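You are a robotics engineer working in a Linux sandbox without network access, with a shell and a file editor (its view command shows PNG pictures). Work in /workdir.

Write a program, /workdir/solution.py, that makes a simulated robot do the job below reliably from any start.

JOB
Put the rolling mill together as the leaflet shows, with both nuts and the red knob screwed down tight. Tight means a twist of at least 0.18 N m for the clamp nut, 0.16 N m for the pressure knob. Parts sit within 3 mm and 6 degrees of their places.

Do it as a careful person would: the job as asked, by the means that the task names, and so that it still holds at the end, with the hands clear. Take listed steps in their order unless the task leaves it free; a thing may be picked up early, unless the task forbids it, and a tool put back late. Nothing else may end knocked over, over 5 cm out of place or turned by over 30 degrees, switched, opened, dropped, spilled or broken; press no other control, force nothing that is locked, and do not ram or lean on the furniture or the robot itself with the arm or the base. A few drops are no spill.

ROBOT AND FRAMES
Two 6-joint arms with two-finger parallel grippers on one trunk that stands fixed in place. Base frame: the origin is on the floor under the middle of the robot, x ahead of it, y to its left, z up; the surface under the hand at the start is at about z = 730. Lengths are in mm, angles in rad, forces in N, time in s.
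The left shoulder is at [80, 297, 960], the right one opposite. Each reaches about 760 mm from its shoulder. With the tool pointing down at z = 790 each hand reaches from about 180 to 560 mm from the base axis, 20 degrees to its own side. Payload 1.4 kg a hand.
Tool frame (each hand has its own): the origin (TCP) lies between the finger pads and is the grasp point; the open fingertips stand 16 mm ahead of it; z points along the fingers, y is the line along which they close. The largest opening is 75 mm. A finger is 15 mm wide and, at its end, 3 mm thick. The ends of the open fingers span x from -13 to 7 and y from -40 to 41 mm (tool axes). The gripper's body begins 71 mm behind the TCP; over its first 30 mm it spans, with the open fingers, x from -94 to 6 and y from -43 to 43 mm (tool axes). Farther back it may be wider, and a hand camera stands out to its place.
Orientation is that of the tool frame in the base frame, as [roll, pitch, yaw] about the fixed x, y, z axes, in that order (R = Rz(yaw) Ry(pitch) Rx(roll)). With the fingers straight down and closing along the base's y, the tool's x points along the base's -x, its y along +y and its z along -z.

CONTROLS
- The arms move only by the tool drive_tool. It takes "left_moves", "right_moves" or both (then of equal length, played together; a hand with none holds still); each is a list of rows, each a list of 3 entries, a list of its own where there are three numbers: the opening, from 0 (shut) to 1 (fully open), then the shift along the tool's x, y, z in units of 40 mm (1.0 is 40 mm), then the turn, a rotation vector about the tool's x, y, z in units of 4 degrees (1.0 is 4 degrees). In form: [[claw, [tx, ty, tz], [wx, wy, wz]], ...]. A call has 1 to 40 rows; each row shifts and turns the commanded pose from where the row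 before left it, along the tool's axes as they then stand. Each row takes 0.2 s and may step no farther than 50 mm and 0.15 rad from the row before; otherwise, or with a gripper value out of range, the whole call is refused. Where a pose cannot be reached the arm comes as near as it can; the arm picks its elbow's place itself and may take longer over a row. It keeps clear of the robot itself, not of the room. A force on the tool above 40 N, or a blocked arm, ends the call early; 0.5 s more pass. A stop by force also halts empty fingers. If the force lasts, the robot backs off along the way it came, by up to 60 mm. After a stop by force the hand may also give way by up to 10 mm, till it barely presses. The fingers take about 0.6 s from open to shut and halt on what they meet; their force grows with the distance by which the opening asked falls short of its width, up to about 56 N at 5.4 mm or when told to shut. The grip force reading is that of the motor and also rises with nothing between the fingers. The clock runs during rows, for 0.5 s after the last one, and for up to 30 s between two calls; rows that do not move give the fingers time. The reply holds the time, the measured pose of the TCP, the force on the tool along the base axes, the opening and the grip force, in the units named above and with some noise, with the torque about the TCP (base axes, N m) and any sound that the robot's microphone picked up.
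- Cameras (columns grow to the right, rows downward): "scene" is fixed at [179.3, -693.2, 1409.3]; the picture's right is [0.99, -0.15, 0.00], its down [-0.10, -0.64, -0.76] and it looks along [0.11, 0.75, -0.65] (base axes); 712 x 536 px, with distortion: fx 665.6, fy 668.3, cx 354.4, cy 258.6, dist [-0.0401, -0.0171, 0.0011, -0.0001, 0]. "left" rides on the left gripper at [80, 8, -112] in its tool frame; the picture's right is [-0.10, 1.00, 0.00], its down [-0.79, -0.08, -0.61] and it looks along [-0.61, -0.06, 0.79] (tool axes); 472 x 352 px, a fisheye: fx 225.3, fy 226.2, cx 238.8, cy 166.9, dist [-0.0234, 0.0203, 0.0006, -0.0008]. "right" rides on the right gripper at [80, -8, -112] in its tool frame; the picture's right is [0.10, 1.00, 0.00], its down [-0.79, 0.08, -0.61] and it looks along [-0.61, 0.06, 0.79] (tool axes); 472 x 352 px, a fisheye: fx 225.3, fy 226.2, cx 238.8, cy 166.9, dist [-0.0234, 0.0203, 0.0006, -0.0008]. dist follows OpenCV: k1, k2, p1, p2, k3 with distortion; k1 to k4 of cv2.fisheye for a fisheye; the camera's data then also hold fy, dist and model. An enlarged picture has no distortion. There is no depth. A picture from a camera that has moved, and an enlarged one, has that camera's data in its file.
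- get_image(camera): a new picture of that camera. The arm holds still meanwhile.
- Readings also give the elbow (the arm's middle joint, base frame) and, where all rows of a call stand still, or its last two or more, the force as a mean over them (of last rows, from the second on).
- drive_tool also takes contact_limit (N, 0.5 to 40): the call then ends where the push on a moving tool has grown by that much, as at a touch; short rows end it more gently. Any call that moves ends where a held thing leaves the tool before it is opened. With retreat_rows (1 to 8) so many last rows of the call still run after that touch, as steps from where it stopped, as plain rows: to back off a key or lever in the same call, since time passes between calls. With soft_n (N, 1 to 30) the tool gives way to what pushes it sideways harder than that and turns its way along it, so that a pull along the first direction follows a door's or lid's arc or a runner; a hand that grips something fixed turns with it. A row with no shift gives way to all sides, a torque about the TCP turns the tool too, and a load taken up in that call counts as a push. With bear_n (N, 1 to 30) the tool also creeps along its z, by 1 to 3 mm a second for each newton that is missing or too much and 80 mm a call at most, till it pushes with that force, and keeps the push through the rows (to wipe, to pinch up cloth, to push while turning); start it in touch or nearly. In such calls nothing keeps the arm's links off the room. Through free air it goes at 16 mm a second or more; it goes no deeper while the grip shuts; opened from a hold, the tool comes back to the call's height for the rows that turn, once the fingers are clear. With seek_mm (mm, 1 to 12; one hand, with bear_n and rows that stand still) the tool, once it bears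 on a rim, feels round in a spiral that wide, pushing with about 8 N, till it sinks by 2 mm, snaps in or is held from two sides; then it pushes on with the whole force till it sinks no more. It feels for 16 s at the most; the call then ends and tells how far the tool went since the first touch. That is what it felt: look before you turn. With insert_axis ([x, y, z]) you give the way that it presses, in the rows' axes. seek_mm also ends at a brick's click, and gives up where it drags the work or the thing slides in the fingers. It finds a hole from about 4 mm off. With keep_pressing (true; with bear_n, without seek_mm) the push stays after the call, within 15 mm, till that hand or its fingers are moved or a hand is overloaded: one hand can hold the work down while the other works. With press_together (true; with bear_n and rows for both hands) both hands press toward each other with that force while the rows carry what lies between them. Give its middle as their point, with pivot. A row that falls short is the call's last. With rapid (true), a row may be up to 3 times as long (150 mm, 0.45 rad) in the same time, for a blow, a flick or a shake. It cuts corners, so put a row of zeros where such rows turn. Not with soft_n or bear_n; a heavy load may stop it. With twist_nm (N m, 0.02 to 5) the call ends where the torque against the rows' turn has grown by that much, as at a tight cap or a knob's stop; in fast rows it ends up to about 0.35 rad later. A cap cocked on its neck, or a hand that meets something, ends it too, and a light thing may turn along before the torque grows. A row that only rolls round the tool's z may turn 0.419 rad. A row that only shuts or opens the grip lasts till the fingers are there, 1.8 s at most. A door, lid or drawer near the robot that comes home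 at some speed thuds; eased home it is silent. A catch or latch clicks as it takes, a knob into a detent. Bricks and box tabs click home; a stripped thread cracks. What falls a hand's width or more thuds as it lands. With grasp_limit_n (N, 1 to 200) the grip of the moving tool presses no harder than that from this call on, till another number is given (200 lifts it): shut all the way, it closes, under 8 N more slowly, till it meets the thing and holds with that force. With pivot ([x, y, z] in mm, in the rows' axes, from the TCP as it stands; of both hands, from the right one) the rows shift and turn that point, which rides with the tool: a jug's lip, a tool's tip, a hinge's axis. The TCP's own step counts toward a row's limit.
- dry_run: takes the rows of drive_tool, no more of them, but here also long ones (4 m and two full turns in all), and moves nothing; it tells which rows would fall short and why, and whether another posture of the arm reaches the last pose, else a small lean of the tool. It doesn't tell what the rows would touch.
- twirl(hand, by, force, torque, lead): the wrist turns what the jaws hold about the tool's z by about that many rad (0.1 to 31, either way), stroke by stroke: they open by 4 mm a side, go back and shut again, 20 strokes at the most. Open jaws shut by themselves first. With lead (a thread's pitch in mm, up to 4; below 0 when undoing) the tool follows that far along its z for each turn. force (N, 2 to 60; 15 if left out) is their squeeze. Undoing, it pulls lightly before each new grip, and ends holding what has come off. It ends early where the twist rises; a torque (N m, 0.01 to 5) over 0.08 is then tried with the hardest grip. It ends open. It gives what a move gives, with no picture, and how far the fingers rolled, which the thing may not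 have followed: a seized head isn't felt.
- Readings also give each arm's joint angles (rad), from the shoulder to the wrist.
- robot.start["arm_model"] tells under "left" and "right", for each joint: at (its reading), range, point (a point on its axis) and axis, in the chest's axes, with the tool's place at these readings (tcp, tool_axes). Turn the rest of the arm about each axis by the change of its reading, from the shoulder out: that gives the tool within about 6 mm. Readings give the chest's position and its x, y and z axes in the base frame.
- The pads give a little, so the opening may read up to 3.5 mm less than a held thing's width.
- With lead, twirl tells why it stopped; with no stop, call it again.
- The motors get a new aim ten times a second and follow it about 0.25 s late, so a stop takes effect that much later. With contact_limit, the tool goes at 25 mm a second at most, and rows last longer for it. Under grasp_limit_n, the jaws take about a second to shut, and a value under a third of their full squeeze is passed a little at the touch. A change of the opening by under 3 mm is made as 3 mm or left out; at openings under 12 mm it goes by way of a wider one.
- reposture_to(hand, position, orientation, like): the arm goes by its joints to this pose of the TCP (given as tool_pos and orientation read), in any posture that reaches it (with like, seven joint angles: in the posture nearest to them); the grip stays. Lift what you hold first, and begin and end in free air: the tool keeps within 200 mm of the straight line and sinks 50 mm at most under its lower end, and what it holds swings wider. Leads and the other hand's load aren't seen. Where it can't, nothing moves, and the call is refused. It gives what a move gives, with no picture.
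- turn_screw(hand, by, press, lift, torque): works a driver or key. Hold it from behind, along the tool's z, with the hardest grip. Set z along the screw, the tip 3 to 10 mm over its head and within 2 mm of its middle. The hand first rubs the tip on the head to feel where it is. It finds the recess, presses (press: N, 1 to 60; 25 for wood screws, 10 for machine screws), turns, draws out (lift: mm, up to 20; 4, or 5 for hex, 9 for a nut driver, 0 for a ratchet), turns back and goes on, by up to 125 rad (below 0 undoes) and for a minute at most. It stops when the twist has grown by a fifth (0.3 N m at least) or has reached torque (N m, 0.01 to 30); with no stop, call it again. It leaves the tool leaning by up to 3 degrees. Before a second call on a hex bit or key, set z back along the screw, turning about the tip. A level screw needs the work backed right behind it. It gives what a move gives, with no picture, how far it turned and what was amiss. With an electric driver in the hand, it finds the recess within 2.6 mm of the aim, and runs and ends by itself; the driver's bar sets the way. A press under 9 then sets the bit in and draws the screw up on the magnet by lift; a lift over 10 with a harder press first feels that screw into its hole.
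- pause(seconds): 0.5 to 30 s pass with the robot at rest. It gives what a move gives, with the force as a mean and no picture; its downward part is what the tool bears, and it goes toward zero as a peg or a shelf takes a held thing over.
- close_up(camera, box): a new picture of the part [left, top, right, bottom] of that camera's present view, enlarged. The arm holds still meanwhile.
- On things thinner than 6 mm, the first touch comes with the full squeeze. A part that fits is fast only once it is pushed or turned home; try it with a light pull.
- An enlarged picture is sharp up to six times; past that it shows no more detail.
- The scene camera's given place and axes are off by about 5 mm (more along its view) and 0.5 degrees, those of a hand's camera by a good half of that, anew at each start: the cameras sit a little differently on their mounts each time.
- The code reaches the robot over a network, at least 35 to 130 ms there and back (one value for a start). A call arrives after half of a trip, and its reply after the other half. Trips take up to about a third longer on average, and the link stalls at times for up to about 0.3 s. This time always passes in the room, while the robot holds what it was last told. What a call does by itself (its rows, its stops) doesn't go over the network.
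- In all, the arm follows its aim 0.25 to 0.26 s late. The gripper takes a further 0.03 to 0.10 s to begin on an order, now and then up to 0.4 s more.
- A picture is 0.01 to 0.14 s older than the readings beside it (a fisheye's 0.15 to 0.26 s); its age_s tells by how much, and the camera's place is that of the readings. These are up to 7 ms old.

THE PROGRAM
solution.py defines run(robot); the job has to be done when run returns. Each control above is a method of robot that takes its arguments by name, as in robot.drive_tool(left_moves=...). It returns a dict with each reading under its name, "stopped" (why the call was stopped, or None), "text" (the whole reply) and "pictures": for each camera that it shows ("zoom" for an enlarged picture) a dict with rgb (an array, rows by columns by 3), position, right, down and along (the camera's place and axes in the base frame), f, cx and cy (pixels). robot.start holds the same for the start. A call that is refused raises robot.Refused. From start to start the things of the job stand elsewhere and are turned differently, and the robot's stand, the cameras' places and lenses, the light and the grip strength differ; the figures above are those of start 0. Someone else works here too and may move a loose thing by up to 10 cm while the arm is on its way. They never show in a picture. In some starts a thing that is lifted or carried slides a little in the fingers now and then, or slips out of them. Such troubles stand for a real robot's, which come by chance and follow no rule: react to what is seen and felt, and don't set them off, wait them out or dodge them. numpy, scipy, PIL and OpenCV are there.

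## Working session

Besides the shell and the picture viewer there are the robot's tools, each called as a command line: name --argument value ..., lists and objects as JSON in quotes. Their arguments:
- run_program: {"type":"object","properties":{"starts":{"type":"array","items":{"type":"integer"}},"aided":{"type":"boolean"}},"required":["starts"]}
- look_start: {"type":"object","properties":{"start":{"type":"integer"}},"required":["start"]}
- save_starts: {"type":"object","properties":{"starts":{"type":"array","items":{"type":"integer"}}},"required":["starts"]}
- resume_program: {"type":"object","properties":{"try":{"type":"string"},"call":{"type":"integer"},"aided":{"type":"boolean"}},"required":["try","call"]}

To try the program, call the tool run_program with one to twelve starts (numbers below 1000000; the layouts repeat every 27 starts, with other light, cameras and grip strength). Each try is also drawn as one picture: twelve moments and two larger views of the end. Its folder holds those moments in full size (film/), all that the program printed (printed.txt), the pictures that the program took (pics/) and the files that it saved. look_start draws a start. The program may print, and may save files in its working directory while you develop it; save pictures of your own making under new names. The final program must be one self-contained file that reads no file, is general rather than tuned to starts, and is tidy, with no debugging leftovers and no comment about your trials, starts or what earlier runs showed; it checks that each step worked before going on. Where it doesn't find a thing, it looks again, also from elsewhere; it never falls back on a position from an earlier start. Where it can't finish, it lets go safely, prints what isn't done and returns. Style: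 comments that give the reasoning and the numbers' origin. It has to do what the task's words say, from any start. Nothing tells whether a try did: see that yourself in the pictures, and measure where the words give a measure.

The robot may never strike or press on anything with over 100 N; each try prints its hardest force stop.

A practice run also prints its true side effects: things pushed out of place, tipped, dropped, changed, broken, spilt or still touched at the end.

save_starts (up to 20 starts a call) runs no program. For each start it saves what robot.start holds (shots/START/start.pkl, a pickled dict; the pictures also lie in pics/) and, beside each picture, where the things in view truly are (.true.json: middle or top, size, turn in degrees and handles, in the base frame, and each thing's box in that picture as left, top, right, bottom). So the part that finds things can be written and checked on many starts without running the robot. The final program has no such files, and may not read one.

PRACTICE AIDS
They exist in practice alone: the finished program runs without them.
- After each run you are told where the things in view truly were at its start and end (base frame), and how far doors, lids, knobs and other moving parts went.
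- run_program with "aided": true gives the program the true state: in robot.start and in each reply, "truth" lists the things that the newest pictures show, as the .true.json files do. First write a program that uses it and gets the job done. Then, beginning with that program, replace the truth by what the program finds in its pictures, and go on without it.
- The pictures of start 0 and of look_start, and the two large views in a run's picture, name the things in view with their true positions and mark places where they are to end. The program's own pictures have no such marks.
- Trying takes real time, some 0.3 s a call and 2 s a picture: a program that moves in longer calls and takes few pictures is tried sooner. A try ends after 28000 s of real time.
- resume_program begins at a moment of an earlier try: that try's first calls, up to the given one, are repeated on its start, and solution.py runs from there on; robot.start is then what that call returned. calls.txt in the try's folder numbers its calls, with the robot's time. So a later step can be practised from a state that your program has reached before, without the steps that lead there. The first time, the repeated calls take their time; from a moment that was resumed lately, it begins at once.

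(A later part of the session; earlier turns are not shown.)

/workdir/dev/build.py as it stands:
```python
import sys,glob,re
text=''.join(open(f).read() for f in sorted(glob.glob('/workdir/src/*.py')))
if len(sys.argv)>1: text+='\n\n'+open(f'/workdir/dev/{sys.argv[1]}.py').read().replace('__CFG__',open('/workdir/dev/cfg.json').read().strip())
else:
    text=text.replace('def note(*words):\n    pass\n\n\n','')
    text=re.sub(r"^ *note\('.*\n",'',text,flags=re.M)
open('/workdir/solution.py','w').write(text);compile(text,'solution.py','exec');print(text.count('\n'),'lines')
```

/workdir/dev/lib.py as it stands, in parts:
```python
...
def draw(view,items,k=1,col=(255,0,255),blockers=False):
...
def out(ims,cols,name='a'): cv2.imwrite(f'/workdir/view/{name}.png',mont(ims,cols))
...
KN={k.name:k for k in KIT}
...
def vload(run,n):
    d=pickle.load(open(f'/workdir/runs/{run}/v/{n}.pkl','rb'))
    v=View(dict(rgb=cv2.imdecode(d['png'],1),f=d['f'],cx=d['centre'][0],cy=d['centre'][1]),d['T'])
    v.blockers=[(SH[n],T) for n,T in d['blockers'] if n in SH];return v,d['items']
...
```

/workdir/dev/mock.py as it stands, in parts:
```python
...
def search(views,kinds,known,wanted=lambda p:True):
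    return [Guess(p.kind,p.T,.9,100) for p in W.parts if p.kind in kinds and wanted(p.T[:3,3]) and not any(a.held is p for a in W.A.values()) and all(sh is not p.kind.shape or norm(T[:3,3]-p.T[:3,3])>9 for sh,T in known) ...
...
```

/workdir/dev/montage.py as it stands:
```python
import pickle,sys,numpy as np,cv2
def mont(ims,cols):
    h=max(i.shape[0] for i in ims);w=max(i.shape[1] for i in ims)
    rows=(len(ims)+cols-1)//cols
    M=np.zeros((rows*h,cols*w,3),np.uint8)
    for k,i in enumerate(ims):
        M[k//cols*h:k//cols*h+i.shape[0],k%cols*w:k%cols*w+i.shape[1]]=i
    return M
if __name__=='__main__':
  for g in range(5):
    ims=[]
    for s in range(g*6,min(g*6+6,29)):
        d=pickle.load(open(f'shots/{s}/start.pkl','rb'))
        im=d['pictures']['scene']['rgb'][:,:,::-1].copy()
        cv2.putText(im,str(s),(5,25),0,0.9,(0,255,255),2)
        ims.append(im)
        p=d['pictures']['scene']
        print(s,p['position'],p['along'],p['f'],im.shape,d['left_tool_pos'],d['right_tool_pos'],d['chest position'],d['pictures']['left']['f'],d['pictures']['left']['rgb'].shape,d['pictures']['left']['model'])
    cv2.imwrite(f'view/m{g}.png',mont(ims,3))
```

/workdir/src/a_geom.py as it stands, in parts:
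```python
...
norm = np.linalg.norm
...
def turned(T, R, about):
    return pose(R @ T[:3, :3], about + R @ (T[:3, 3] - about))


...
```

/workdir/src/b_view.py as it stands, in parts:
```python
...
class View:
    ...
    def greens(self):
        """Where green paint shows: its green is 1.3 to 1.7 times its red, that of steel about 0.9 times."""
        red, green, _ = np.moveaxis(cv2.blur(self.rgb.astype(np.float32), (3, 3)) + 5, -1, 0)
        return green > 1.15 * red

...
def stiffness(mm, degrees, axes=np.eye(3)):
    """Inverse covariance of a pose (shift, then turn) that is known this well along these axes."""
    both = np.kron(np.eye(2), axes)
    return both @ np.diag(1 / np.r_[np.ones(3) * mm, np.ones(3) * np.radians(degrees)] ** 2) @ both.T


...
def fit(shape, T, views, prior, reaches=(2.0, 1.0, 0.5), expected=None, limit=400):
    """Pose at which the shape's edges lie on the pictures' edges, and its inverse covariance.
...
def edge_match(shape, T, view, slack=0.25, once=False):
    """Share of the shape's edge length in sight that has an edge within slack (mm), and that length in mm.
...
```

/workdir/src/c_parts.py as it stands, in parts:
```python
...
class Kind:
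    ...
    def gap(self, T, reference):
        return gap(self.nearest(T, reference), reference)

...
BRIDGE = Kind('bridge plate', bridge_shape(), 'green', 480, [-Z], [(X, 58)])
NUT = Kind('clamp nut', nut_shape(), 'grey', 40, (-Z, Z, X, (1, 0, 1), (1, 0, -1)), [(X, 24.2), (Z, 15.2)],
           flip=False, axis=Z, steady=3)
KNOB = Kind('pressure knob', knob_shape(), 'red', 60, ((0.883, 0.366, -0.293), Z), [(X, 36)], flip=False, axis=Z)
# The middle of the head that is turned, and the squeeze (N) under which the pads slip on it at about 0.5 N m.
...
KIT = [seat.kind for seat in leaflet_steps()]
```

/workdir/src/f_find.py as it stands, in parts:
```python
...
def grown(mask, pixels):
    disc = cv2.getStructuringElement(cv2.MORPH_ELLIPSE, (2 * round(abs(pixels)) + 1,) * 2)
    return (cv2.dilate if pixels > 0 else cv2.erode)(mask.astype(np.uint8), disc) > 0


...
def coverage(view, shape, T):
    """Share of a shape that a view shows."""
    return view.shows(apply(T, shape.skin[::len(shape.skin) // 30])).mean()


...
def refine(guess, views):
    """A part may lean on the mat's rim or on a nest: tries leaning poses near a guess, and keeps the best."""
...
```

```bash
cd /workdir && cat dev/hook_dev.py dev/lib.py dev/st.py dev/v.py dev/sum.sh dev/lg.sh; python dev/build.py; echo "solution rebuilt"
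```

```text
import pickle,traceback,sys,time,os,json
np.set_printoptions(precision=1,suppress=True,linewidth=200)
CFG=__CFG__;CFG.update(CFG.get(os.getcwd().split('start')[-1],{}))
SEEN=set();WALL_T={};CLOCK=[0];LOG=open('log.txt','w',buffering=1);COUNT=[0];SHOP=[None];CALLS=[0];T0=time.time()
def pack(v): return dict(png=cv2.imencode('.png',v.rgb)[1],T=v.T,f=v.f,centre=v.centre,blockers=[T for _,T in v.blockers[:3]],arm='')
def tell(m): return 'hand' if m is None else '%s tilt%.0f x%s w%.0f+%.0f s%d @%s'%(m.arm.name[0],np.degrees(np.arccos(-m.tool[2,2])),np.round(m.tool[:3,0],1),m.width,m.opening-m.width,m.slide,m.tool[:3,3].round())
def overlay(view,items):
    im=view.rgb[:,:,::-1].copy()
    for sh,T in items:
        for (u,v) in view.edges(sh,T,3000)[2]: cv2.circle(im,(int(u*16),int(v*16)),9,(255,0,255),-1,cv2.LINE_AA,4)
    return im
def fmt(w):
    if isinstance(w,np.ndarray) and w.shape==(6,) and abs(w[3:]).max()<.7: return str(w*[1,1,1,57.3,57.3,57.3])
    if isinstance(w,(float,np.floating)): return '%.2f'%w
    if isinstance(w,tuple): return ' '.join(map(fmt,w))
    return str(w)
def note(tag,*w):
    if w and isinstance(w[0],View):
        COUNT[0]+=1;im=overlay(w[0],w[1]);cv2.putText(im,f'{COUNT[0]} {tag}',(3,16),0,.6,(0,255,255),1);os.makedirs('v',exist_ok=True);cv2.imwrite(f'v/{COUNT[0]}.jpg',im)
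        pickle.dump(dict(pack(w[0]),blockers=[(NAMES.get(id(s)),T) for s,T in w[0].blockers],items=[(NAMES.get(id(s)),T) for s,T in w[1]]),open(f'v/{COUNT[0]}.pkl','wb'));w=('#%d'%COUNT[0],)+w[2:]
    if tag=='SETBACK' and not isinstance(w[0],Setback): print('CRASH',''.join(traceback.format_exception(w[0])))
    if tag=='route': w=(w[0],' | '.join(tell(a)+' > '+tell(b) for a,b in w[1]))
    print(f'c{CALLS[0]}',tag,*map(fmt,w),file=LOG)
NAMES={id(k.shape):k.name for k in KIT};NAMES.update({id(FRAME):'FRAME',id(GRIPPER_BODY):'body',id(FINGERS[-1]):'f-1',id(FINGERS[1]):'f1',id(LEAFLET):'LEAFLET',id(FIXTURES):'FIXTURES'})
class Counted:
    def __init__(s,r): s.r=r;s.start=r.start;s.Refused=r.Refused;s.last=r.start
    def __getattr__(s,n):
        f=getattr(s.r,n)
        def g(**k):
            CALLS[0]+=1;t=time.time();x=f(**k);s.last=x;WALL_T[n]=WALL_T.get(n,0)+time.time()-t
            if 'clock' in x: CLOCK[0]=x['clock']
            if n=='close_up' and CFG.get('truth') and 'truth' in x and sys._getframe(3).f_code.co_name=='watch' and sys._getframe(5).f_code.co_name=='screw':
                tr=[(t['name'][-4:],t['centre'],t['yaw'],t['tilt']) for t in x['truth'] if t['centre'][2]>870 and t['name'][-3:] in('nut','nob')]
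                if tr: note('TRUTH',tr)
            odd=[l for l in x['text'].split('\n') if l.strip() and not l.startswith(('clock','left_','right_','chest','left joints allow','right joints allow'))] if n!='close_up' else []
            if x.get('stopped') or n in('twirl','reposture_to') or odd and str(odd) not in SEEN: note('REPLY',n,x.get('stopped'),str(odd)[:400])
            if CALLS[0]<3: SEEN.add(str(odd))
            return x
        return g
class Dev(Fitter):
    def inspect(s,spot,radius,suspect=None):
        views,found=super().inspect(spot,radius,suspect)
        for v in views: note('inspect',v,[(p.kind.shape,p.T) for p in found])
        note('found',spot.round(),radius,[(p.kind.name,p.T[:3,3].round(),p.T[2,:3].round(2)) for p in found],'%.0f'%(time.time()-T0));return views,found
    def verify(s,part,depth=0.0):
        super().verify(part,depth);sights=[]
        for _ in range(CFG.get('extra_views',0)):
            with contextlib.suppress(Setback): sights.append(s.go_see(s.busy,part.T[:3,3],(210,260,320),40,sights,part));s.measure(s.busy,part)
    def survey(s,*a):
        views=super().survey(*a)
        pickle.dump(dict(views=[pack(v) for v in views],bases=[a.base for a in s.arms],cal=[(a.offsets,a.mount) for a in s.arms]),open('survey.pkl','wb'))
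        note('survey',len(s.parts),'missing',[k.name for k in dict.fromkeys(KIT) if sum(p.kind is k for p in s.parts)<KIT.count(k)],len(s.hunches),'%.0f'%(time.time()-T0))
def save(shop,k):
    A=[{n:v for n,v in a.__dict__.items() if n not in('robot','reply','lens','held','partner')} for a in shop.arms]
    pickle.dump(dict(arms=A,leaflet=shop.scenery[-1][1],hunches=shop.hunches,step=k,parts=[(p.kind.name,p.T,p.sure,None if p.seat is None else SEATS.index(p.seat)) for p in shop.parts]),open(f'state{k}.pkl','wb'))
    note('STEP',k,SEATS[k].kind.name if k<16 else 'end','real %.0f cpu %.0f sim %.0f'%(time.time()-T0,time.process_time(),CLOCK[0]),{n:round(v) for n,v in WALL_T.items()})
def load(robot,path):
    S=pickle.load(open(path,'rb'));pics=pickle.load(open('/workdir/shots/0/start.pkl','rb'))['pictures']
    lens=path.rsplit('/',1)[0]+'/lens.pkl';robot.start=dict(robot.start,pictures=pickle.load(open(lens,'rb')))
    shop=Dev(robot)
    for a,d in zip(shop.arms,S['arms']): a.__dict__.update(d)
    shop.scenery=[(TABLE,HERE),(MAT,HERE),(WALL,HERE),(FRAME,HERE),(LEAFLET,S['leaflet'])];shop.hunches=S['hunches'];K={k.name:k for k in KIT}
    for n,T,sure,k in S['parts']:
        p=Part(K[n],T,sure);shop.parts.append(p)
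        if k is not None: p.seat=SEATS[k];SEATS[k].part=p
    return shop,S['step']
SEATS=leaflet_steps()
def run(robot):
  try:
    robot=Counted(robot)
    if robot.start['clock']>0:
        import glob
        def off(f):
            A=pickle.load(open(f,'rb'))['arms'];return sum(norm(a['reading'][:3,3]-robot.start[a['name']+'_tool_pos']) for a in A)
        f=min(sorted(glob.glob('/workdir/runs/*_start'+os.getcwd().split('start')[-1]+'/state*.pkl')) or glob.glob('/workdir/runs/*/state*.pkl'),key=off);note('resumed',f,off(f));shop,first=load(robot,f)
    else:
        shop=Dev(robot);first=0;shop.get_bearings()
        if CFG.get('bearings'): return
        shop.survey();save(shop,-1);shop.make_room(SEATS)
    pickle.dump(robot.start['pictures'],open('lens.pkl','wb'))
    if CFG.get('script'):
        exec(open(CFG['script']).read(),globals())
    for k in range(first,CFG.get('last',16)):
        if k in CFG.get('skip',[]): continue
        save(shop,k)
        if not shop.install(SEATS[k]):
            print('FAILED',k)
            if any(a.held for a in shop.arms) or k<7 or CFG.get('strict'): break
    else:
        save(shop,k+1)
        if k==15: print('final',[shop.install(s) for s in SEATS[9:12] if s.part])
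    shop.clear_hands();note('FINISHED',CLOCK[0],time.time()-T0)
  except Exception: traceback.print_exc(file=sys.stdout)
import sys,pickle,time,glob,json
sys.path.insert(0,'/workdir/dev')
import base as B
from montage import mont
for _f in sorted(glob.glob('/workdir/src/*.py')): exec(compile(open(_f).read(),_f,'exec'))
np.set_printoptions(precision=2,suppress=True,linewidth=170)
def draw(view,items,k=1,col=(255,0,255),blockers=False):
    im=cv2.resize(view.rgb[:,:,::-1],None,fx=k,fy=k,interpolation=cv2.INTER_CUBIC)
    keep=view.blockers
    if not blockers: view.blockers=[]
    for it in items:
        px=view.edges(it[0],it[1],3000)[2]
        for (u,v) in (px+.5)*k-.5: cv2.circle(im,(int(u*16),int(v*16)),8,it[2] if len(it)>2 else col,-1,cv2.LINE_AA,4)
    view.blockers=keep
    return im
def label(im,t): cv2.putText(im,str(t),(3,14),0,.5,(0,255,255),1);return im
def out(ims,cols,name='a'): cv2.imwrite(f'/workdir/view/{name}.png',mont(ims,cols))
def unpack(d):
    v=View(dict(rgb=cv2.imdecode(d['png'],1),f=d['f'],cx=d['centre'][0],cy=d['centre'][1]),d['T'])
    v.blockers=list(zip([GRIPPER_BODY,FINGERS[-1],FINGERS[1]],d['blockers']));v.arm=d['arm'];return v
def survey(s,run='01[45]'):
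    S=pickle.load(open(glob.glob(f'/workdir/runs/{run}_start{s}/survey.pkl')[-1],'rb'));return [unpack(d) for d in S['views']]
KN={k.name:k for k in KIT}
SH={k.name:k.shape for k in KIT};SH.update({'FRAME':FRAME,'body':GRIPPER_BODY,'f-1':FINGERS[-1],'f1':FINGERS[1],'LEAFLET':LEAFLET,'FIXTURES':FIXTURES})
def vload(run,n):
    d=pickle.load(open(f'/workdir/runs/{run}/v/{n}.pkl','rb'))
    v=View(dict(rgb=cv2.imdecode(d['png'],1),f=d['f'],cx=d['centre'][0],cy=d['centre'][1]),d['T'])
    v.blockers=[(SH[n],T) for n,T in d['blockers'] if n in SH];return v,d['items']
def inspections(run):
    L=open(f'/workdir/runs/{run}/log.txt').read().split('\n');ns=[]
    for l in L:
        w=l.split()
        if len(w)>2 and w[1]=='inspect': ns.append(int(w[2][1:]))
        elif len(w)>2 and w[1]=='found':
            spot=np.array(l.split('[')[1].split(']')[0].split(),float);r=float(l.split(']')[1].split()[0]);yield ns,spot,r;ns=[]
import sys
sys.path.insert(0,'/workdir/dev')
from lib import *
import types
def tell(m): return 'hand' if m is None else '%s tilt%.0f z%s x%s w%.0f+%.0f s%d @%s'%(m.arm.name[0],np.degrees(np.arccos(-m.tool[2,2])),np.round(m.tool[:3,2],1),np.round(m.tool[:3,0],1),m.width,m.opening-m.width,m.slide,m.tool[:3,3].round())
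def truth_state(s):
    start=pickle.load(open(f'/workdir/shots/{s}/start.pkl','rb'));shop=Fitter(types.SimpleNamespace(start=start,Refused=RuntimeError));K={k.name:k for k in KIT};T={}
    for f in glob.glob(f'/workdir/shots/{s}/pics/*.true.json'):
        d=json.load(open(f))
        for t in d if isinstance(d,list) else d.get('things',d): T[(t['name'],tuple(t['centre']))]=t
    o=np.array([t['centre'] for t in T.values() if t['name']=='bridge plate'][0])*[1,1,0]+[35,247,739]
    for a in shop.arms:
        a.base=a.usual_base=pose(p=-o);a.q=np.array([0.25*a.side,-0.35,1.35,1.35,0,0]);a.aim=a.reading=forward(a.q,a.side)[0]
    for t in T.values():
        k=K[t['name']];c=np.array(t['centre'])-o;h=t['foot_top_z'][1]-t['foot_top_z'][0];bb=box(*np.c_[k.shape.low,k.shape.high].ravel())
        Rs=[rot_z(a)@rot_x(t['tilt'])@rot_z(-a) for a in range(0,360,15)];R=rot_z(t['yaw']+90)@min(Rs,key=lambda R:round(abs(np.ptp(bb@R[2])-h)))
        U=pose(R,c-R@k.shape.middle);low=apply(U,k.shape.hull)[:,2].min();g=0 if abs(low)<2 else -9 if abs(low+9)<2 else low
        shop.parts.append(Part(k,shifted(U,(g-low)*Z)))
    shop.scenery=[(TABLE,HERE),(MAT,HERE),(WALL,HERE),(FRAME,HERE),(LEAFLET,pose(p=(275,-10,-9)))]
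    return shop,leaflet_steps()
def state(run,k):
    if run.isdigit(): return truth_state(int(run))
    S=pickle.load(open(f'/workdir/runs/{run}/state{k}.pkl','rb'));start=pickle.load(open('/workdir/shots/0/start.pkl','rb'))
    shop=Fitter(types.SimpleNamespace(start=start,Refused=RuntimeError));seats=leaflet_steps()
    for a,d in zip(shop.arms,S['arms']): a.__dict__.update(d);a.base=a.usual_base
    shop.scenery=[(TABLE,HERE),(MAT,HERE),(WALL,HERE),(FRAME,HERE),(LEAFLET,S['leaflet'])];shop.hunches=S['hunches'];K={k.name:k for k in KIT}
    for n,T,sure,k in S['parts']:
        p=Part(K[n],T,sure);shop.parts.append(p)
        if k is not None: p.seat=seats[k];seats[k].part=p
    return shop,seats
import sys,cv2
sys.path.insert(0,'/workdir/dev')
from montage import mont
run=sys.argv[1];ims=[cv2.imread(f'/workdir/runs/{run}/v/{n}.jpg') for n in sys.argv[2:]]
cv2.imwrite('/workdir/view/a.png',mont(ims,min(3,len(ims))))
#!/bin/sh
# sum.sh RUNNUMBER: setbacks and step times
for d in /workdir/runs/$1_start*; do echo "== $(basename $d)"; grep -v "^the \|^no " $d/printed.txt | tail -12 | cut -c1-200
awk '/ STEP /{for(i=1;i<=NF;i++) if($i=="sim") printf "[%s %s@%s] ",$3,$1,$(i+1)} /SETBACK|FINISHED| jam |survey/{printf "\n   %s\n",substr($0,1,130)} /REPLY/ && !/reposture|torque grew/{printf "\n   %s\n",substr($0,1,230)}' $d/log.txt | grep -v '^$'; done
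#!/bin/sh
# lg.sh RUN FROM TO [grep -v pattern]: log between call numbers
awk -v a=$2 -v b=$3 '{n=substr($1,2)+0} n>=a && n<=b' /workdir/runs/$1/log.txt | grep -v "${4:-SAG}" | sed 's/array//g; s/  */ /g; s/\[ /[/g; s/ \]/]/g' | cut -c1-${W:-170} | uniq
2368 lines
solution rebuilt
```

```bash
cd /workdir && dev/lg.sh 030_start49 490 700 "SAG\|near\|inspect" | cut -c1-140 | head -130
```

```text
c490 fit #190 0.89 291.96 [-0.4 0.1 0.6 -0. 0. -0.4]
c492 fit #191 0.89 288.16 [0. 0.1 -0. 0.3 0. 0.1]
c493 bearing #192 0.68 931.13 [-2. -1. -2.8 -0.8 0.2 0.3]
c496 fit #193 0.84 287.62 [-0. -0.2 0.1 -0.1 -0. 0.1]
c497 bearing #194 0.61 736.85 [0.9 -0.1 0.3 0.1 0.1 -0.1]
c497 lined up [-0.3 0.4 -1.7 -0.3 0. 0.2] [0.2 -3.6 -2.2 0.9 -0.5 0.1]
c499 fit #195 0.85 287.58 [-0. -0. -0. -0.1 0. -0.]
c500 bearing #196 0.64 741.53 [-0.3 0.3 -0.2 -0.1 0. 0.]
c500 lined up [0. -1.1 -0.2 -0.3 0.1 -0.1] [0.5 -3.4 -1.9 5.8 13.8 28.]
c501 advance 17.00 [-0.6 1.2 0.9 0.1 0. -0.1]
c502 advance 30.10 [-0.7 0.6 0.8 0.2 0. 0.]
c503 fit #197 0.89 280.16 [0. -0.1 -0. -0.1 0. -0.2]
c504 bearing #198 0.64 891.21 [-0.8 1.2 0.6 -0. -0. 0.2]
c504 end [-0.4 -0.9 0. -0. 0.1 -0.3]
c506 fit #199 0.89 283.47 [-0. 0. -0. -0.1 0. 0.]
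c507 bearing #200 0.65 889.17 [-0.1 -0.1 0.1 0. -0. 0.1]
c507 end [0.1 -0.2 0.1 -0.2 0.2 -0.2]
c511 bearing #201 0.67 1059.14 [1.7 -2.5 -0.4 -0. -0.2 -0.4]
c512 fit #202 0.84 398.44 [0.5 0.4 -0.2 -0.2 0. -0.1]
c512 measure 0.84 398.44 [0.5 0.3 -0.1 -0.2 0. -0.1] 0.13
c512 STEP 8 steel gear real 1752 cpu 265 sim 1302 {'drive_tool': 1191, 'close_up': 236, 'reposture_to': 6}
c517 found [-27. 94. 19.] 37.91 [('steel gear', ([-28., 95., 19.]), ([-0.3, 0. , 0.9]))] 1767
c517 route steel gear l tilt34 x[-0. -0.8 0.6] w14+22 s0 @[-28. 97. 29.] > l tilt15 x[0. 1. -0.3] w14+22 s0 @[30. 156. 27.]
c519 fit #205 0.94 526.13 [0.2 -0.9 -2.2 -0. -0.2 -0.1]
c521 fit #206 0.92 515.58 [0.1 -0. -0.7 0. 0.1 -0.]
c523 fit #207 0.96 517.55 [0.1 0.3 -0.1 -0. -0.1 -0.]
c525 fit #208 0.95 392.00 [0.5 0.6 0.1 0. 0.1 0.1]
c526 width 13.60 14.10
c529 fit #209 0.96 468.95 [-0. 0. 0.5 0. 0.3 0.3]
c534 fit #210 0.93 472.27 [-0. -0. -0. -0. 0. -0.1]
c534 lined up [-0.2 0.2 -0.8 -0.1 0.1 -0.2] [-0. -2.6 -2.9 -27.4 -21.6 15.3]
c535 advance 7.22 [-1.6 -0.1 -0.7 0.2 0.2 0.2]
c539 fit #211 0.87 510.87 [-0.9 -5.9 -0.8 0. -0.2 0.]
c539 route steel gear r tilt45 x[-0.7 -0. -0.7] w37+22 s0 @[18. 144. 21.] > r tilt45 x[-0. -0.7 -0.7] w37+16 s0 @[-0. -76. 89.]
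c542 fit #212 0.88 415.11 [-1.2 -1.4 0.5 -0. 0.8 0.2]
c544 fit #213 0.89 393.69 [1.1 -0.3 -0.2 0. -0.1 -0.]
c546 fit #214 0.87 347.25 [0.5 0.3 0.7 0. 0. 0.1]
c548 fit #215 0.88 350.74 [-1.7 0.4 0.7 -0. -0.1 -0.1]
c550 fit #216 0.87 341.77 [-0.5 0.6 -0.2 0. -0. 0.3]
c551 width 32.50 37.20
c554 fit #217 0.88 292.94 [0.3 0.3 -0. 0. -0. 0.3]
c557 fit #218 0.87 292.14 [0. -0.3 0. -0. -0. -0.2]
c558 bearing #219 0.70 972.05 [-0.3 -2.7 -2.5 -0.7 -0. 0.1]
c561 fit #220 0.82 291.63 [-0. 0.1 0. 0.2 0. -0.1]
c562 bearing #221 0.66 990.49 [-0.8 1.1 -0.1 -0.1 0.2 0.1]
c562 lined up [0.5 -1. 0.9 0.4 -0.2 -0.] [0.5 -1. -3.1 -0.4 -1.3 -0.2]
c564 fit #222 0.79 292.17 [0. -0. -0. -0.1 -0. 0.]
c565 bearing #223 0.65 1009.00 [-0.3 0.6 0.2 0. 0. 0.1]
c565 lined up [0.4 0.3 -0.1 -0. -0.1 0.2] [-0.1 -1.4 -2.8 1.1 -2.1 -0.1]
c566 advance 17.00 [0.2 -6.5 0.7 -0.5 0.8 -0.8]
c568 advance 17.00 [0.7 -0.4 0.7 0. -0.1 -0.1]
c569 advance 28.67 [0.3 -0. 0.9 -0.1 0.3 0.2]
c570 fit #224 0.90 276.97 [-0. -0.2 0. 0.4 0. 0.2]
c571 bearing #225 0.66 1078.19 [-0.1 0.9 0.1 0. -0.1 0.1]
c571 end [0.3 -1.6 0.5 0.2 0.4 0.4]
c573 fit #226 0.88 277.04 [-0. -0. -0. -0.1 -0. 0.1]
c574 bearing #227 0.66 1087.71 [-0.2 0.2 0.3 0. -0.1 0.]
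c574 end [0.8 -0.2 0.5 -0.1 0.7 0.4]
c578 bearing #228 0.68 1165.93 [1.7 -2.1 -0.4 -0.1 -0.1 -0.3]
c579 fit #229 0.80 411.19 [0.8 -0. 0.5 -0.1 -0. 0.3]
c579 measure 0.80 411.19 [0.8 0.8 0.2 -0.1 0. 0.3] -0.90
c579 STEP 9 gear guard real 2096 cpu 334 sim 1486 {'drive_tool': 1433, 'close_up': 266, 'reposture_to': 6}
c583 found [188. -172. 10.] 60 [('gear guard', ([218., -190., 6.]), ([-0., -1., -0.]))] 2108
c583 route gear guard r tilt46 x[-0.7 -0.1 -0.7] w52+22 s0 @[190. -195. 22.] > r tilt45 x[-0. 0.7 0.7] w52+16 s0 @[0. -89. 91.]
c585 fit #232 0.78 317.56 [-2. 2.4 -2. 0.5 0.9 0.4]
c587 fit #233 0.77 317.12 [0.5 -0.3 0.5 -0. -0.1 -0.]
c589 fit #234 0.70 304.03 [0.4 -0. 0.6 0.2 -0.1 -0.1]
c590 width 51.10 51.80
c593 fit #235 0.68 294.00 [0.4 0.2 0.5 0.4 0. -0.1]
c595 fit #236 0.73 292.23 [-0.2 -0.4 0.1 0.2 0.2 0.4]
c596 bearing #237 0.69 735.80 [2.1 0.9 1.9 0.6 -0.2 -0.5]
c599 fit #238 0.75 292.90 [0.1 -0. -0. -0. -0. -0.]
c600 bearing #239 0.69 749.37 [-0.8 0.7 -0.1 0. -0.1 0.2]
c600 lined up [2.4 -1.1 -0.1 -0.3 -0.3 -0.4] [0. -2.5 -2.2 0.1 27.9 -21.5]
c602 fit #240 0.73 292.89 [0. 0. -0. -0. -0. -0.]
c603 bearing #241 0.69 758.93 [0.3 0.1 -0.1 0. -0. 0.]
c603 lined up [-0.2 -1.7 -1. -0.4 -0. -0.3] [0.7 -2.4 -3. -0.8 1.4 -0.8]
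c604 advance 17.00 [0.3 3.2 2.7 0.7 -0.2 0.]
c605 advance 35.56 [-1.5 0.3 0.3 0.4 0.4 0.2]
c607 fit #242 0.75 292.90 [0. -0. 0. -0. -0. -0.]
c608 bearing #243 0.66 848.26 [-0.8 0.4 -0.8 -0.1 0. 0.1]
c608 lined up [0.9 0.4 1.8 0.2 -0.2 -0.1] [0.3 -2.6 -2.9 -0. -0.4 -1.]
c610 fit #244 0.76 301.86 [0.7 1.3 0. -1.6 -0.9 -0.2]
c611 bearing #245 0.65 850.75 [-0.1 0.5 0.3 0.1 -0.1 0.1]
c611 lined up [0.7 -0.9 -0.5 -1.7 -0.5 -0.5] [0.3 -2.8 -4. 0.2 -1.6 0.2]
c613 fit #246 0.62 301.94 [-0. -0.1 0.1 -0. 0. -0.]
c614 bearing #247 0.67 829.26 [-0.1 -0.1 -0.1 -0. 0.1 -0.1]
c614 lined up [1.2 -1.2 -0.3 -0.5 -0.3 -0.1] [0.2 -2.6 -3. -1.7 0.5 -0.6]
c616 fit #248 0.71 300.68 [-0.2 -0.1 0.3 0. 0.2 0.1]
c617 bearing #249 0.66 822.43 [0.7 -1.1 -0. 0. -0. -0.1]
c617 lined up [0.8 0. 0.2 -0.4 -0.1 -0.1] [0.2 -2.7 -1.7 -2.8 2.1 -1.]
c618 advance 15.86 [0.2 0.9 5.9 1.7 0.3 0.1]
c619 advance 15.86 [0.1 0.5 5.7 1.8 0.2 0.2]
c620 advance 15.86 [0.1 -0.1 5.2 2.3 0.3 0.2]
c621 advance 15.86 [0.5 -0.4 4.9 3.1 0.5 0.2]
c621 jam [0.3 1. 6. 3.1 0.5 0.2]
c624 fit #250 0.74 294.34 [-0.4 -1.5 -0.4 1.1 0.6 0.1]
c625 bearing #251 0.67 855.19 [-0.5 1.1 -0.1 -0. 0.1 0.1]
c625 lined up [2.2 -1.2 0.5 1. -0.1 -0.2] [-0.4 -2.6 -0.7 -1.2 2.8 -0.2]
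c627 fit #252 0.88 293.59 [-0.1 0.1 -0.1 0. 0.1 0.]
c628 bearing #253 0.66 840.72 [1.3 -1. -0.1 -0. -0.1 -0.1]
c628 lined up [0.4 1.7 1.8 0.5 -0.2 0.1] [-0. -3.1 -0.2 -0.1 0.2 -0.8]
c630 fit #254 0.74 294.29 [0. 0. 0. 0. -0. 0.]
c631 bearing #255 0.67 848.43 [-0.5 0.2 -0. 0. -0. 0.1]
c631 lined up [0. -0.5 0.3 0.1 0.3 -0.3] [0.5 -4.1 0.1 -0.8 -2.1 -0.]
c632 advance 15.87 [-0.7 0.2 0.9 0.6 0.4 0.2]
c633 fit #256 0.72 296.59 [-0.3 -0.3 0.1 -0.2 0.4 0.1]
c634 bearing #257 0.63 889.88 [-1.2 1. -0.1 -0. 0.1 0.1]
c634 end [0.1 -1. 1.4 0.2 0.6 -0.]
c638 bearing #258 0.67 949.24 [2.2 -1. 0.7 0. -0.1 -0.2]
c639 fit #259 0.74 276.92 [0.6 -0.3 -0.1 0.6 0. -0.]
c639 measure 0.74 276.92 [0.6 -0.2 -0.5 0.6 0. -0.] -0.39
c639 STEP 10 hand wheel real 2335 cpu 343 sim 1614 {'drive_tool': 1631, 'close_up': 298, 'reposture_to': 6}
c644 found [114. 422. 1.] 53.53 [] 2347
c648 found [114. 422. 1.] 145.53 [('hand wheel', ([114., 419., 1.]), ([0., -1., 0.]))] 2356
c648 route hand wheel l tilt30 x[-0.3 0.8 0.5] w71+4 s0 @[114. 420. 12.] > l tilt60 x[0. 0.5 -0.9] w71+4 s0 @[0. 78. 51.]
c650 fit #264 0.73 568.41 [0.2 2.1 2.9 0.2 0.1 0.]
c652 fit #265 0.74 566.32 [-1.6 2.4 -0.1 -0.1 0.1 0.]
c654 fit #266 0.75 569.13 [0.2 -0.4 0.6 0.1 0.1 0.]
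c656 fit #267 0.74 571.62 [0.5 -0.8 0.1 0.1 -0.2 -0.]
c658 fit #268 0.78 574.72 [0.6 -1.2 -0.6 0. 0. 0.]
c659 width 69.60 70.80
c662 fit #269 0.76 555.83 [-0.1 0.1 0.6 0.2 0.5 0.]
c664 fit #270 0.72 556.41 [-0. -0. -0.1 0.7 0. 0.3]
c665 bearing #271 0.72 435.44 [-0.2 -1.5 -1.1 -0.2 -0.2 -0.6]
c668 fit #272 0.73 553.89 [0. 0.1 -2.5 0.3 0. 0.2]
c669 bearing #273 0.61 357.64 [0.4 1. -0.1 0.4 0. 0.2]
c669 lined up [3. -1.1 -1.2 -0.3 -0.5 0.] [0.2 -0.6 -1.6 19. -34.2 -28.4]
c671 fit #274 0.74 554.03 [-0. -0.2 0. -0.2 -0. -0.1]
c672 bearing #275 0.64 415.98 [-0.1 -0.2 0. 0.1 0. 0.]
```

```bash
cd /workdir && python dev/v.py 030_start49 224 226 229 256 259 287
```

```text
(no output)
```

View /workdir/view/a.png

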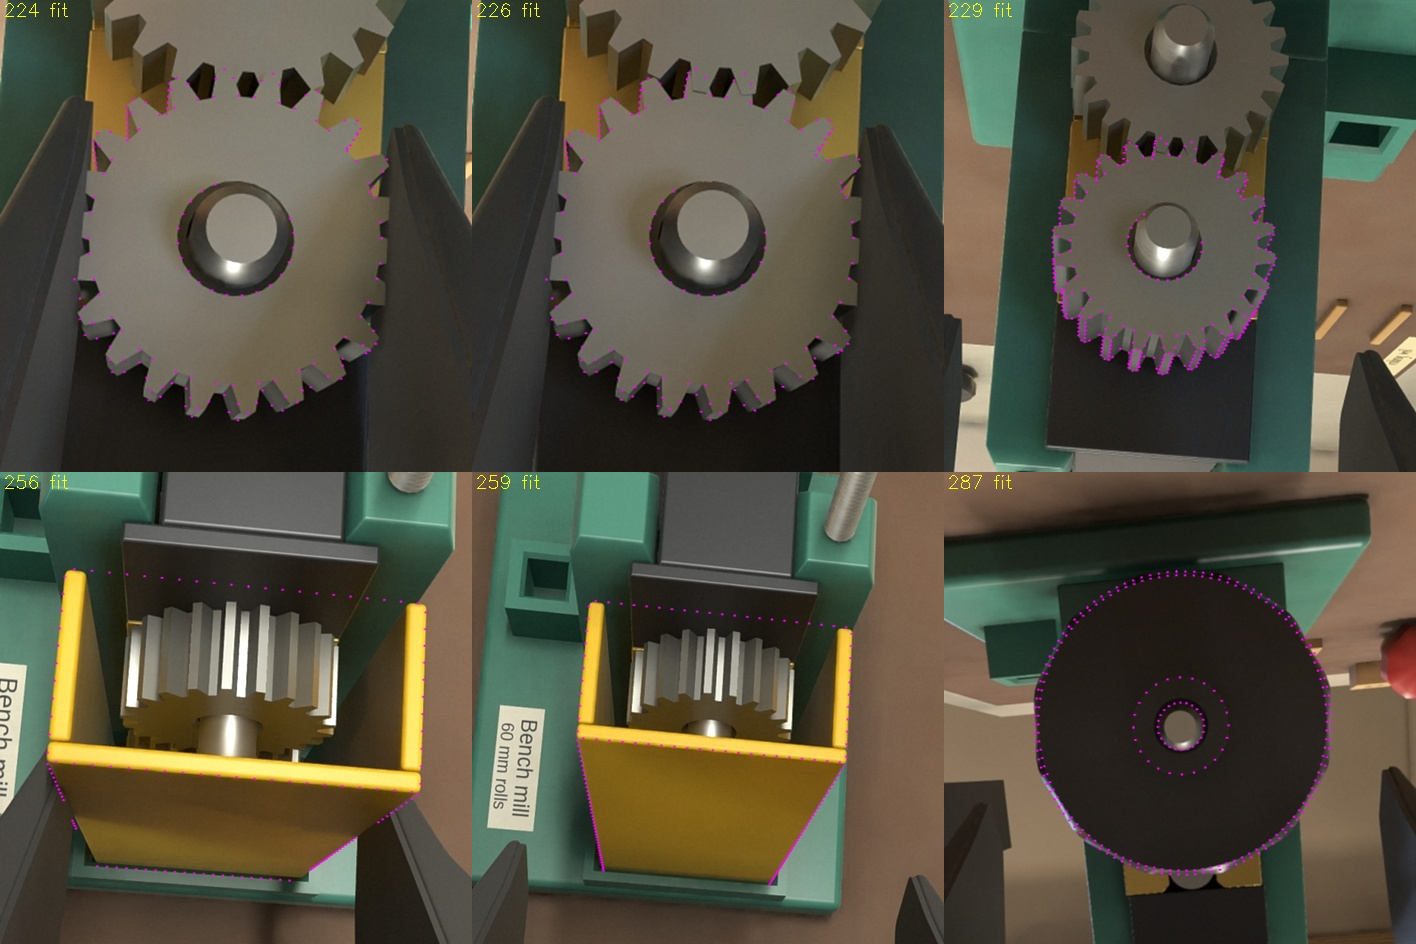

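```bash
cd /workdir && grep -H "found.*gear guard" runs/02[5-9]*/log.txt runs/030*/log.txt | sed 's/array//g; s/  */ /g' | cut -c1-230; python dev/v.py 030_start49 230 231 232 235 242 246
```

```text
runs/025_start12/log.txt:c142 found [114. -98. 51.] 168.63 [('gear guard', ([122., -95., 51.]), ([-0., 0., 1.])), ('feed rest', ([ 173., -134., 11.]), ([-0. , -0.9, 0.3]))] 472
runs/025_start5/log.txt:c605 found [ -91. -150. 51.] 76.63 [('gear guard', ([ -92., -152., 51.]), ([ 0., -0., 1.]))] 2189
runs/029_start12/log.txt:c513 found [114. -98. 51.] 76.63 [('gear guard', ([ 113., -100., 51.]), ([ 0., -0., 1.]))] 1997
runs/029_start12/log.txt:c694 found [ -4. -139. 29.] 76.63 [('gear guard', ([ -0., -128., 26.]), ([-0. , 1. , -0.2]))] 2802
runs/029_start18/log.txt:c706 found [ 62. -406. 7.] 76.63 [('gear guard', ([ 60., -409., 6.]), ([-0., -1., -0.]))] 2754
runs/029_start7/log.txt:c568 found [ 203. -350. 42.] 76.63 [('gear guard', ([ 201., -352., 42.]), ([-0., 0., -1.]))] 2467
runs/030_start41/log.txt:c604 found [ 236. -365. 8.] 76.63 [('gear guard', ([ 237., -365., 9.]), ([0. , 1. , 0.1]))] 2317
runs/030_start42/log.txt:c422 found [ -16. -134. 51.] 76.63 [('gear guard', ([ -17., -135., 51.]), ([0., 0., 1.]))] 1487
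runs/030_start49/log.txt:c583 found [ 188. -172. 10.] 60 [('gear guard', ([ 218., -190., 6.]), ([-0., -1., -0.]))] 2108
runs/030_start55/log.txt:c491 found [ 51. -303. 42.] 76.63 [('gear guard', ([ 50., -302., 51.]), ([-0., 0., 1.]))] 1663
```

View /workdir/view/a.png

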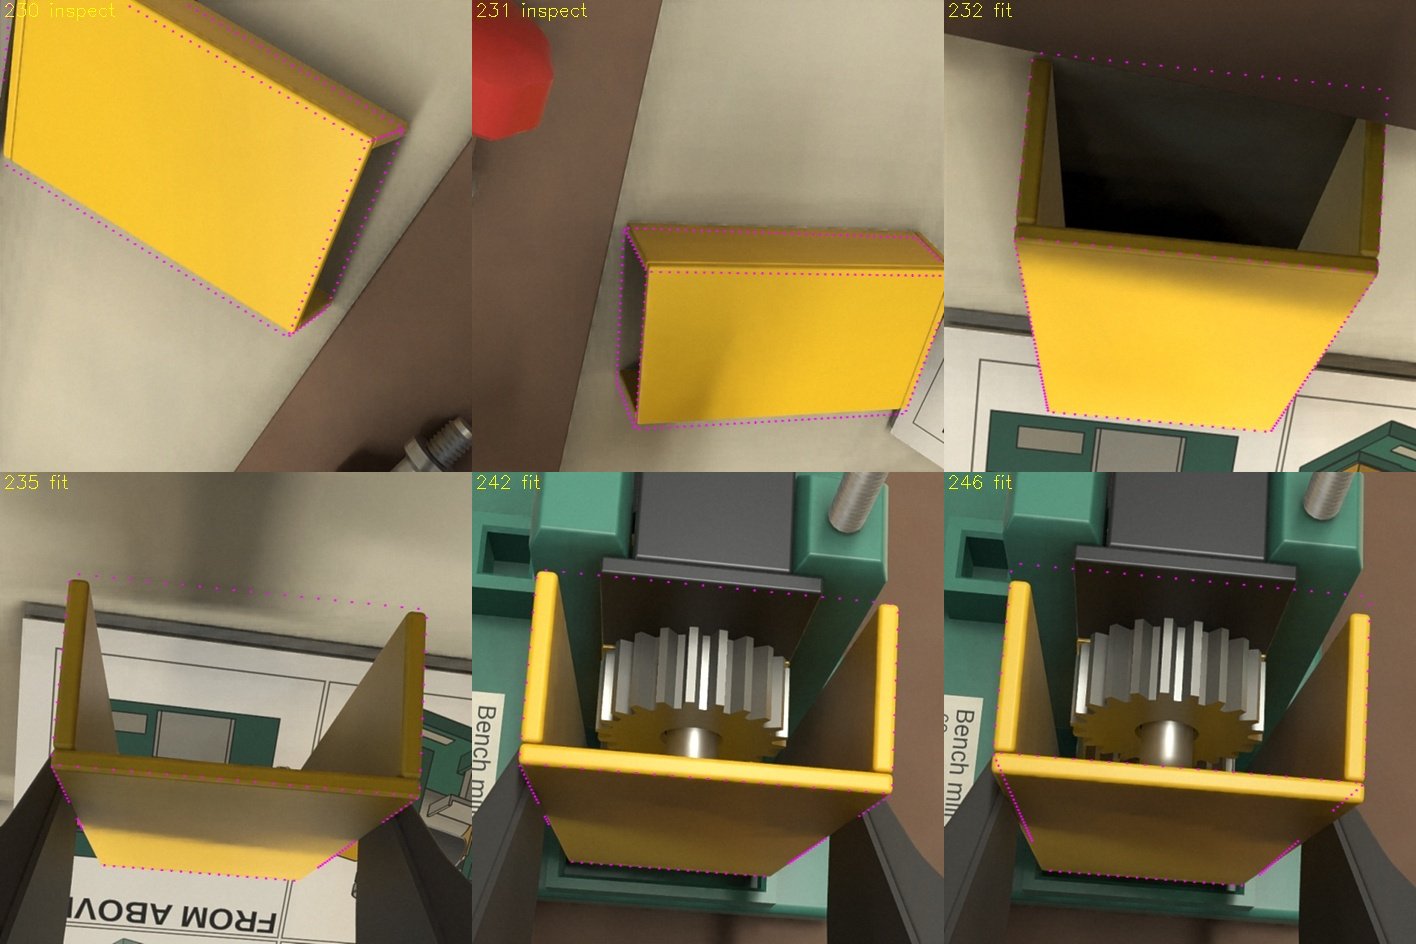

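```bash
cd /workdir && cat > dev/rev.py <<'E'
from lib import *
import re
def reversals(kind):
    R=[turned(np.eye(4),r(180),kind.shape.middle) for r in (rot_x,rot_y,rot_z)]
    keep=[]
    for T in R:
        if all(kind.gap(T,U)[1]>1 for U in [np.eye(4)]+keep): keep.append(T)
    return keep
res=collections.defaultdict(list)
for run in sys.argv[1:]:
    L=open(f'/workdir/runs/{run}/log.txt').read().split('\n')
    for l in L:
        w=l.split()
        if len(w)>2 and w[1]=='fit':
            n=int(w[2][1:]);v,items=vload(run,n);name,T=items[0];kind=KN[name]
            if name in('clamp nut','pressure knob') and n%3: continue
            if kind.colour!='green': v.slopes=[s*~grown(v.greens(),-2)[...,None] for s in v.slopes]
            m0,l0=edge_match(kind.shape,T,v,0.4,once=True)
            best=None
            for R in reversals(kind):
                U=fit(kind.shape,T@R,[v],stiffness(2,2),(1.5,0.8),limit=200)[0]
                m,l=edge_match(kind.shape,U,v,0.4,once=True)
                if best is None or m>best[0]: best=(m,l)
            if best: res[name].append((round(best[0]-m0,2),run[-2:],n,round(m0,2),round(l0),round(best[1])))
for k,r in res.items():
    r.sort(reverse=True);print(k,len(r),'median',np.median([x[0] for x in r]));print('   ',' '.join(str(tuple(map(str,x))).replace("'","").replace(' ','') for x in (r[:6] if 'guard' not in k else r[:28])))
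E
cd dev && OMP_NUM_THREADS=1 timeout 560 python rev.py 030_start49 030_start41 030_start42 029_start18
```

```text
short bearing block 125 median -0.02
    (0.08,42,68,0.8,93,83) (0.07,49,62,0.67,75,63) (0.07,41,31,0.83,84,74) (0.07,41,29,0.82,88,83) (0.06,18,90,0.81,109,100) (0.05,49,57,0.87,271,171)
tall bearing block 92 median -0.01
    (0.04,49,116,0.78,169,118) (0.03,18,138,0.89,153,143) (0.02,49,92,0.89,350,274) (0.02,42,130,0.8,168,155) (0.02,41,120,0.92,144,135) (0.02,18,157,0.92,139,131)
dimpled roller 73 median -0.48
    (-0.38,41,167,0.73,482,357) (-0.38,41,165,0.76,482,427) (-0.39,18,176,0.77,294,318) (-0.39,18,172,0.76,334,395) (-0.39,18,164,0.75,405,449) (-0.39,18,161,0.7,419,478)
pressure yoke 43 median -0.23
    (-0.21,49,177,0.87,370,445) (-0.21,49,175,0.87,371,443) (-0.21,49,168,0.88,402,483) (-0.22,49,173,0.87,370,445) (-0.22,42,166,0.87,379,442) (-0.22,42,160,0.89,412,490)
gear guard 100 median -0.01
    (0.19,49,240,0.73,292,440) (0.19,49,235,0.68,293,439) (0.18,49,236,0.73,291,439) (0.17,49,238,0.75,292,439) (0.16,49,254,0.74,293,440) (0.15,49,256,0.72,296,431) (0.15,49,234,0.7,303,449) (0.15,42,242,0.79,537,227) (0.14,49,250,0.74,293,440) (0.14,49,242,0.75,292,437) (0.14,42,246,0.82,314,149) (0.13,42,244,0.8,579,238) (0.11,49,232,0.78,316,444) (0.1,49,233,0.77,316,448) (0.09,42,250,0.87,317,155) (0.07,49,259,0.74,276,399) (0.07,42,240,0.79,598,273) (0.07,42,238,0.77,597,272) (0.07,42,236,0.75,599,284) (0.05,42,248,0.8,299,155) (0.04,42,254,0.47,80,80) (0.04,41,274,0.86,245,231) (0.04,41,242,0.8,627,310) (0.03,42,252,0.81,323,168) (0.03,41,271,0.89,203,186) (0.03,41,269,0.92,205,183) (0.02,18,285,0.9,327,323) (0.01,49,246,0.62,301,442)
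feed rest 139 median -0.72
    (-0.46,42,620,0.84,402,391) (-0.47,42,622,0.84,399,389) (-0.47,42,621,0.85,401,393) (-0.49,42,619,0.83,404,396) (-0.49,42,618,0.83,405,407) (-0.49,42,617,0.83,416,416)
bridge plate 28 median 0.02
    (0.03,42,647,0.91,460,375) (0.03,42,645,0.9,460,375) (0.03,42,644,0.93,459,374) (0.03,42,642,0.94,481,394) (0.03,42,639,0.94,480,392) (0.02,42,652,0.86,461,386)
clamp nut 68 median -0.61
    (-0.25,41,333,0.96,177,223) (-0.25,18,384,0.94,186,236) (-0.25,18,372,0.91,175,224) (-0.26,18,381,0.93,177,227) (-0.26,18,369,0.95,177,230) (-0.27,41,342,0.92,165,218)
pressure knob 32 median -0.49
    (-0.23,42,786,0.38,345,341) (-0.24,42,789,0.37,345,328) (-0.3,42,780,0.43,359,350) (-0.3,42,774,0.44,351,352) (-0.31,42,783,0.42,344,338) (-0.32,42,777,0.44,345,344)
```

```bash
cd /workdir && grep -n "found" runs/030_start42/log.txt | sed 's/array//g; s/  */ /g' | cut -c1-150 | sed -n 9,24p; grep -B2 "found.*\[\]" runs/030_start49/log.txt | cut -c1-100; grep -B2 "found.*\[\]" runs/030_start42/log.txt | head -8 | cut -c1-100
```

```text
340:c417 found [ 38. -265. 19.] 37.91 [('steel gear', ([ 33., -268., 19.]), ([ 0.1, -0. , 1. ]))] 1470
343:c422 found [ -16. -134. 51.] 76.63 [('gear guard', ([ -17., -135., 51.]), ([0., 0., 1.]))] 1487
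400:c488 found [-118. -311. 19.] 37.91 [('steel gear', ([-117., -313., 19.]), ([-0.1, 0. , 1. ]))] 1919
517:c618 found [196. 305. 1.] 53.53 [] 2462
520:c622 found [196. 305. 1.] 145.53 [] 2474
523:c627 found [ -4. -224. 10.] 60 [('bridge plate', ([ -38., -246., 12.]), ([-0., -0., 1.]))] 2490
526:c631 found [ -20. -300. 10.] 60 [] 2500
529:c635 found [ 164. -284. 10.] 60 [('pressure knob', ([ 181., -287., 4.]), ([-0.9, -0.4, 0.3]))] 2512
532:c640 found [ 40. 336. 10.] 60 [('feed rest', ([ 49., 343., 23.]), ([0., 0., 1.]))] 2527
535:c645 found [ 308. -204. 10.] 60 [] 2544
538:c649 found [-132. 8. 10.] 60 [] 2557
541:c653 found [340. 276. 10.] 60 [] 2572
544:c658 found [-140. -252. 10.] 60 [] 2584
547:c662 found [ 44. -236. 10.] 60 [] 2594
550:c666 found [ 44. -304. 10.] 60 [] 2604
553:c671 found [328. 228. 10.] 60 [] 2621
c153 inspect #45
c153 inspect #46
c153 found [ 26. 270.  11.] 41.58 [] 549
--
c644 inspect #260
c644 inspect #261
c644 found [114. 422.   1.] 53.53 [] 2347
--
c712 inspect #295
c712 inspect #296
c712 found [203. 271.  24.] 63.76 [] 2567
--
c763 inspect #311
c763 inspect #312
c763 found [-65.   1.  32.] 63.76 [] 2725
c618 inspect #258
c618 inspect #259
c618 found [196. 305.   1.] 53.53 [] 2462
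c622 inspect #260
c622 inspect #261
c622 found [196. 305.   1.] 145.53 [] 2474
--
c631 inspect #264
```

```bash
cd /workdir && cat > dev/t.py <<'E'
from lib import *
ims=[]
for run,ns,spot,r,names in (('030_start42',(258,259),[196,305,1],53.5,['hand wheel','feed rest','clamp nut','clamp nut']),('030_start49',(260,261),[114,422,1],53.5,['hand wheel','feed rest','clamp nut','clamp nut']),('030_start49',(295,296),[203,271,24],63.8,['feed rest','clamp nut','clamp nut']),('030_start49',(45,46),[26,270,11],41.6,[k.name for k in KIT])):
    views=[vload(run,n)[0] for n in ns];spot=np.array(spot,float);kinds=[KN[n] for n in names]
    found=search(views,kinds,[],lambda place: norm((place - spot)[:2]) < r)
    print(run,[(g.kind.name,round(g.match,2),round(g.gain),[round(coverage(v,g.kind.shape,g.T),2) for v in views]) for g in found])
    found=[refine(g,views) for g in found]
    print('   ',[(g.kind.name,round(g.match,2),round(g.gain),round(0.42 + 3.2 / g.kind.shape.radius,2)) for g in found])
    ims+=[cv2.resize(draw(v,[(g.kind.shape,g.T) for g in found]),(354,354)) for v in views]
out(ims,4)
E
cd dev && OMP_NUM_THREADS=1 python t.py | sed 's/np.float64//g'
```

```text
030_start42 [('feed rest', (0.58), 56, [(0.22), (0.25)])]
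    [('feed rest', (0.61), 59, (0.49))]
030_start49 []
    []
030_start49 []
    []
030_start49 []
    []
```

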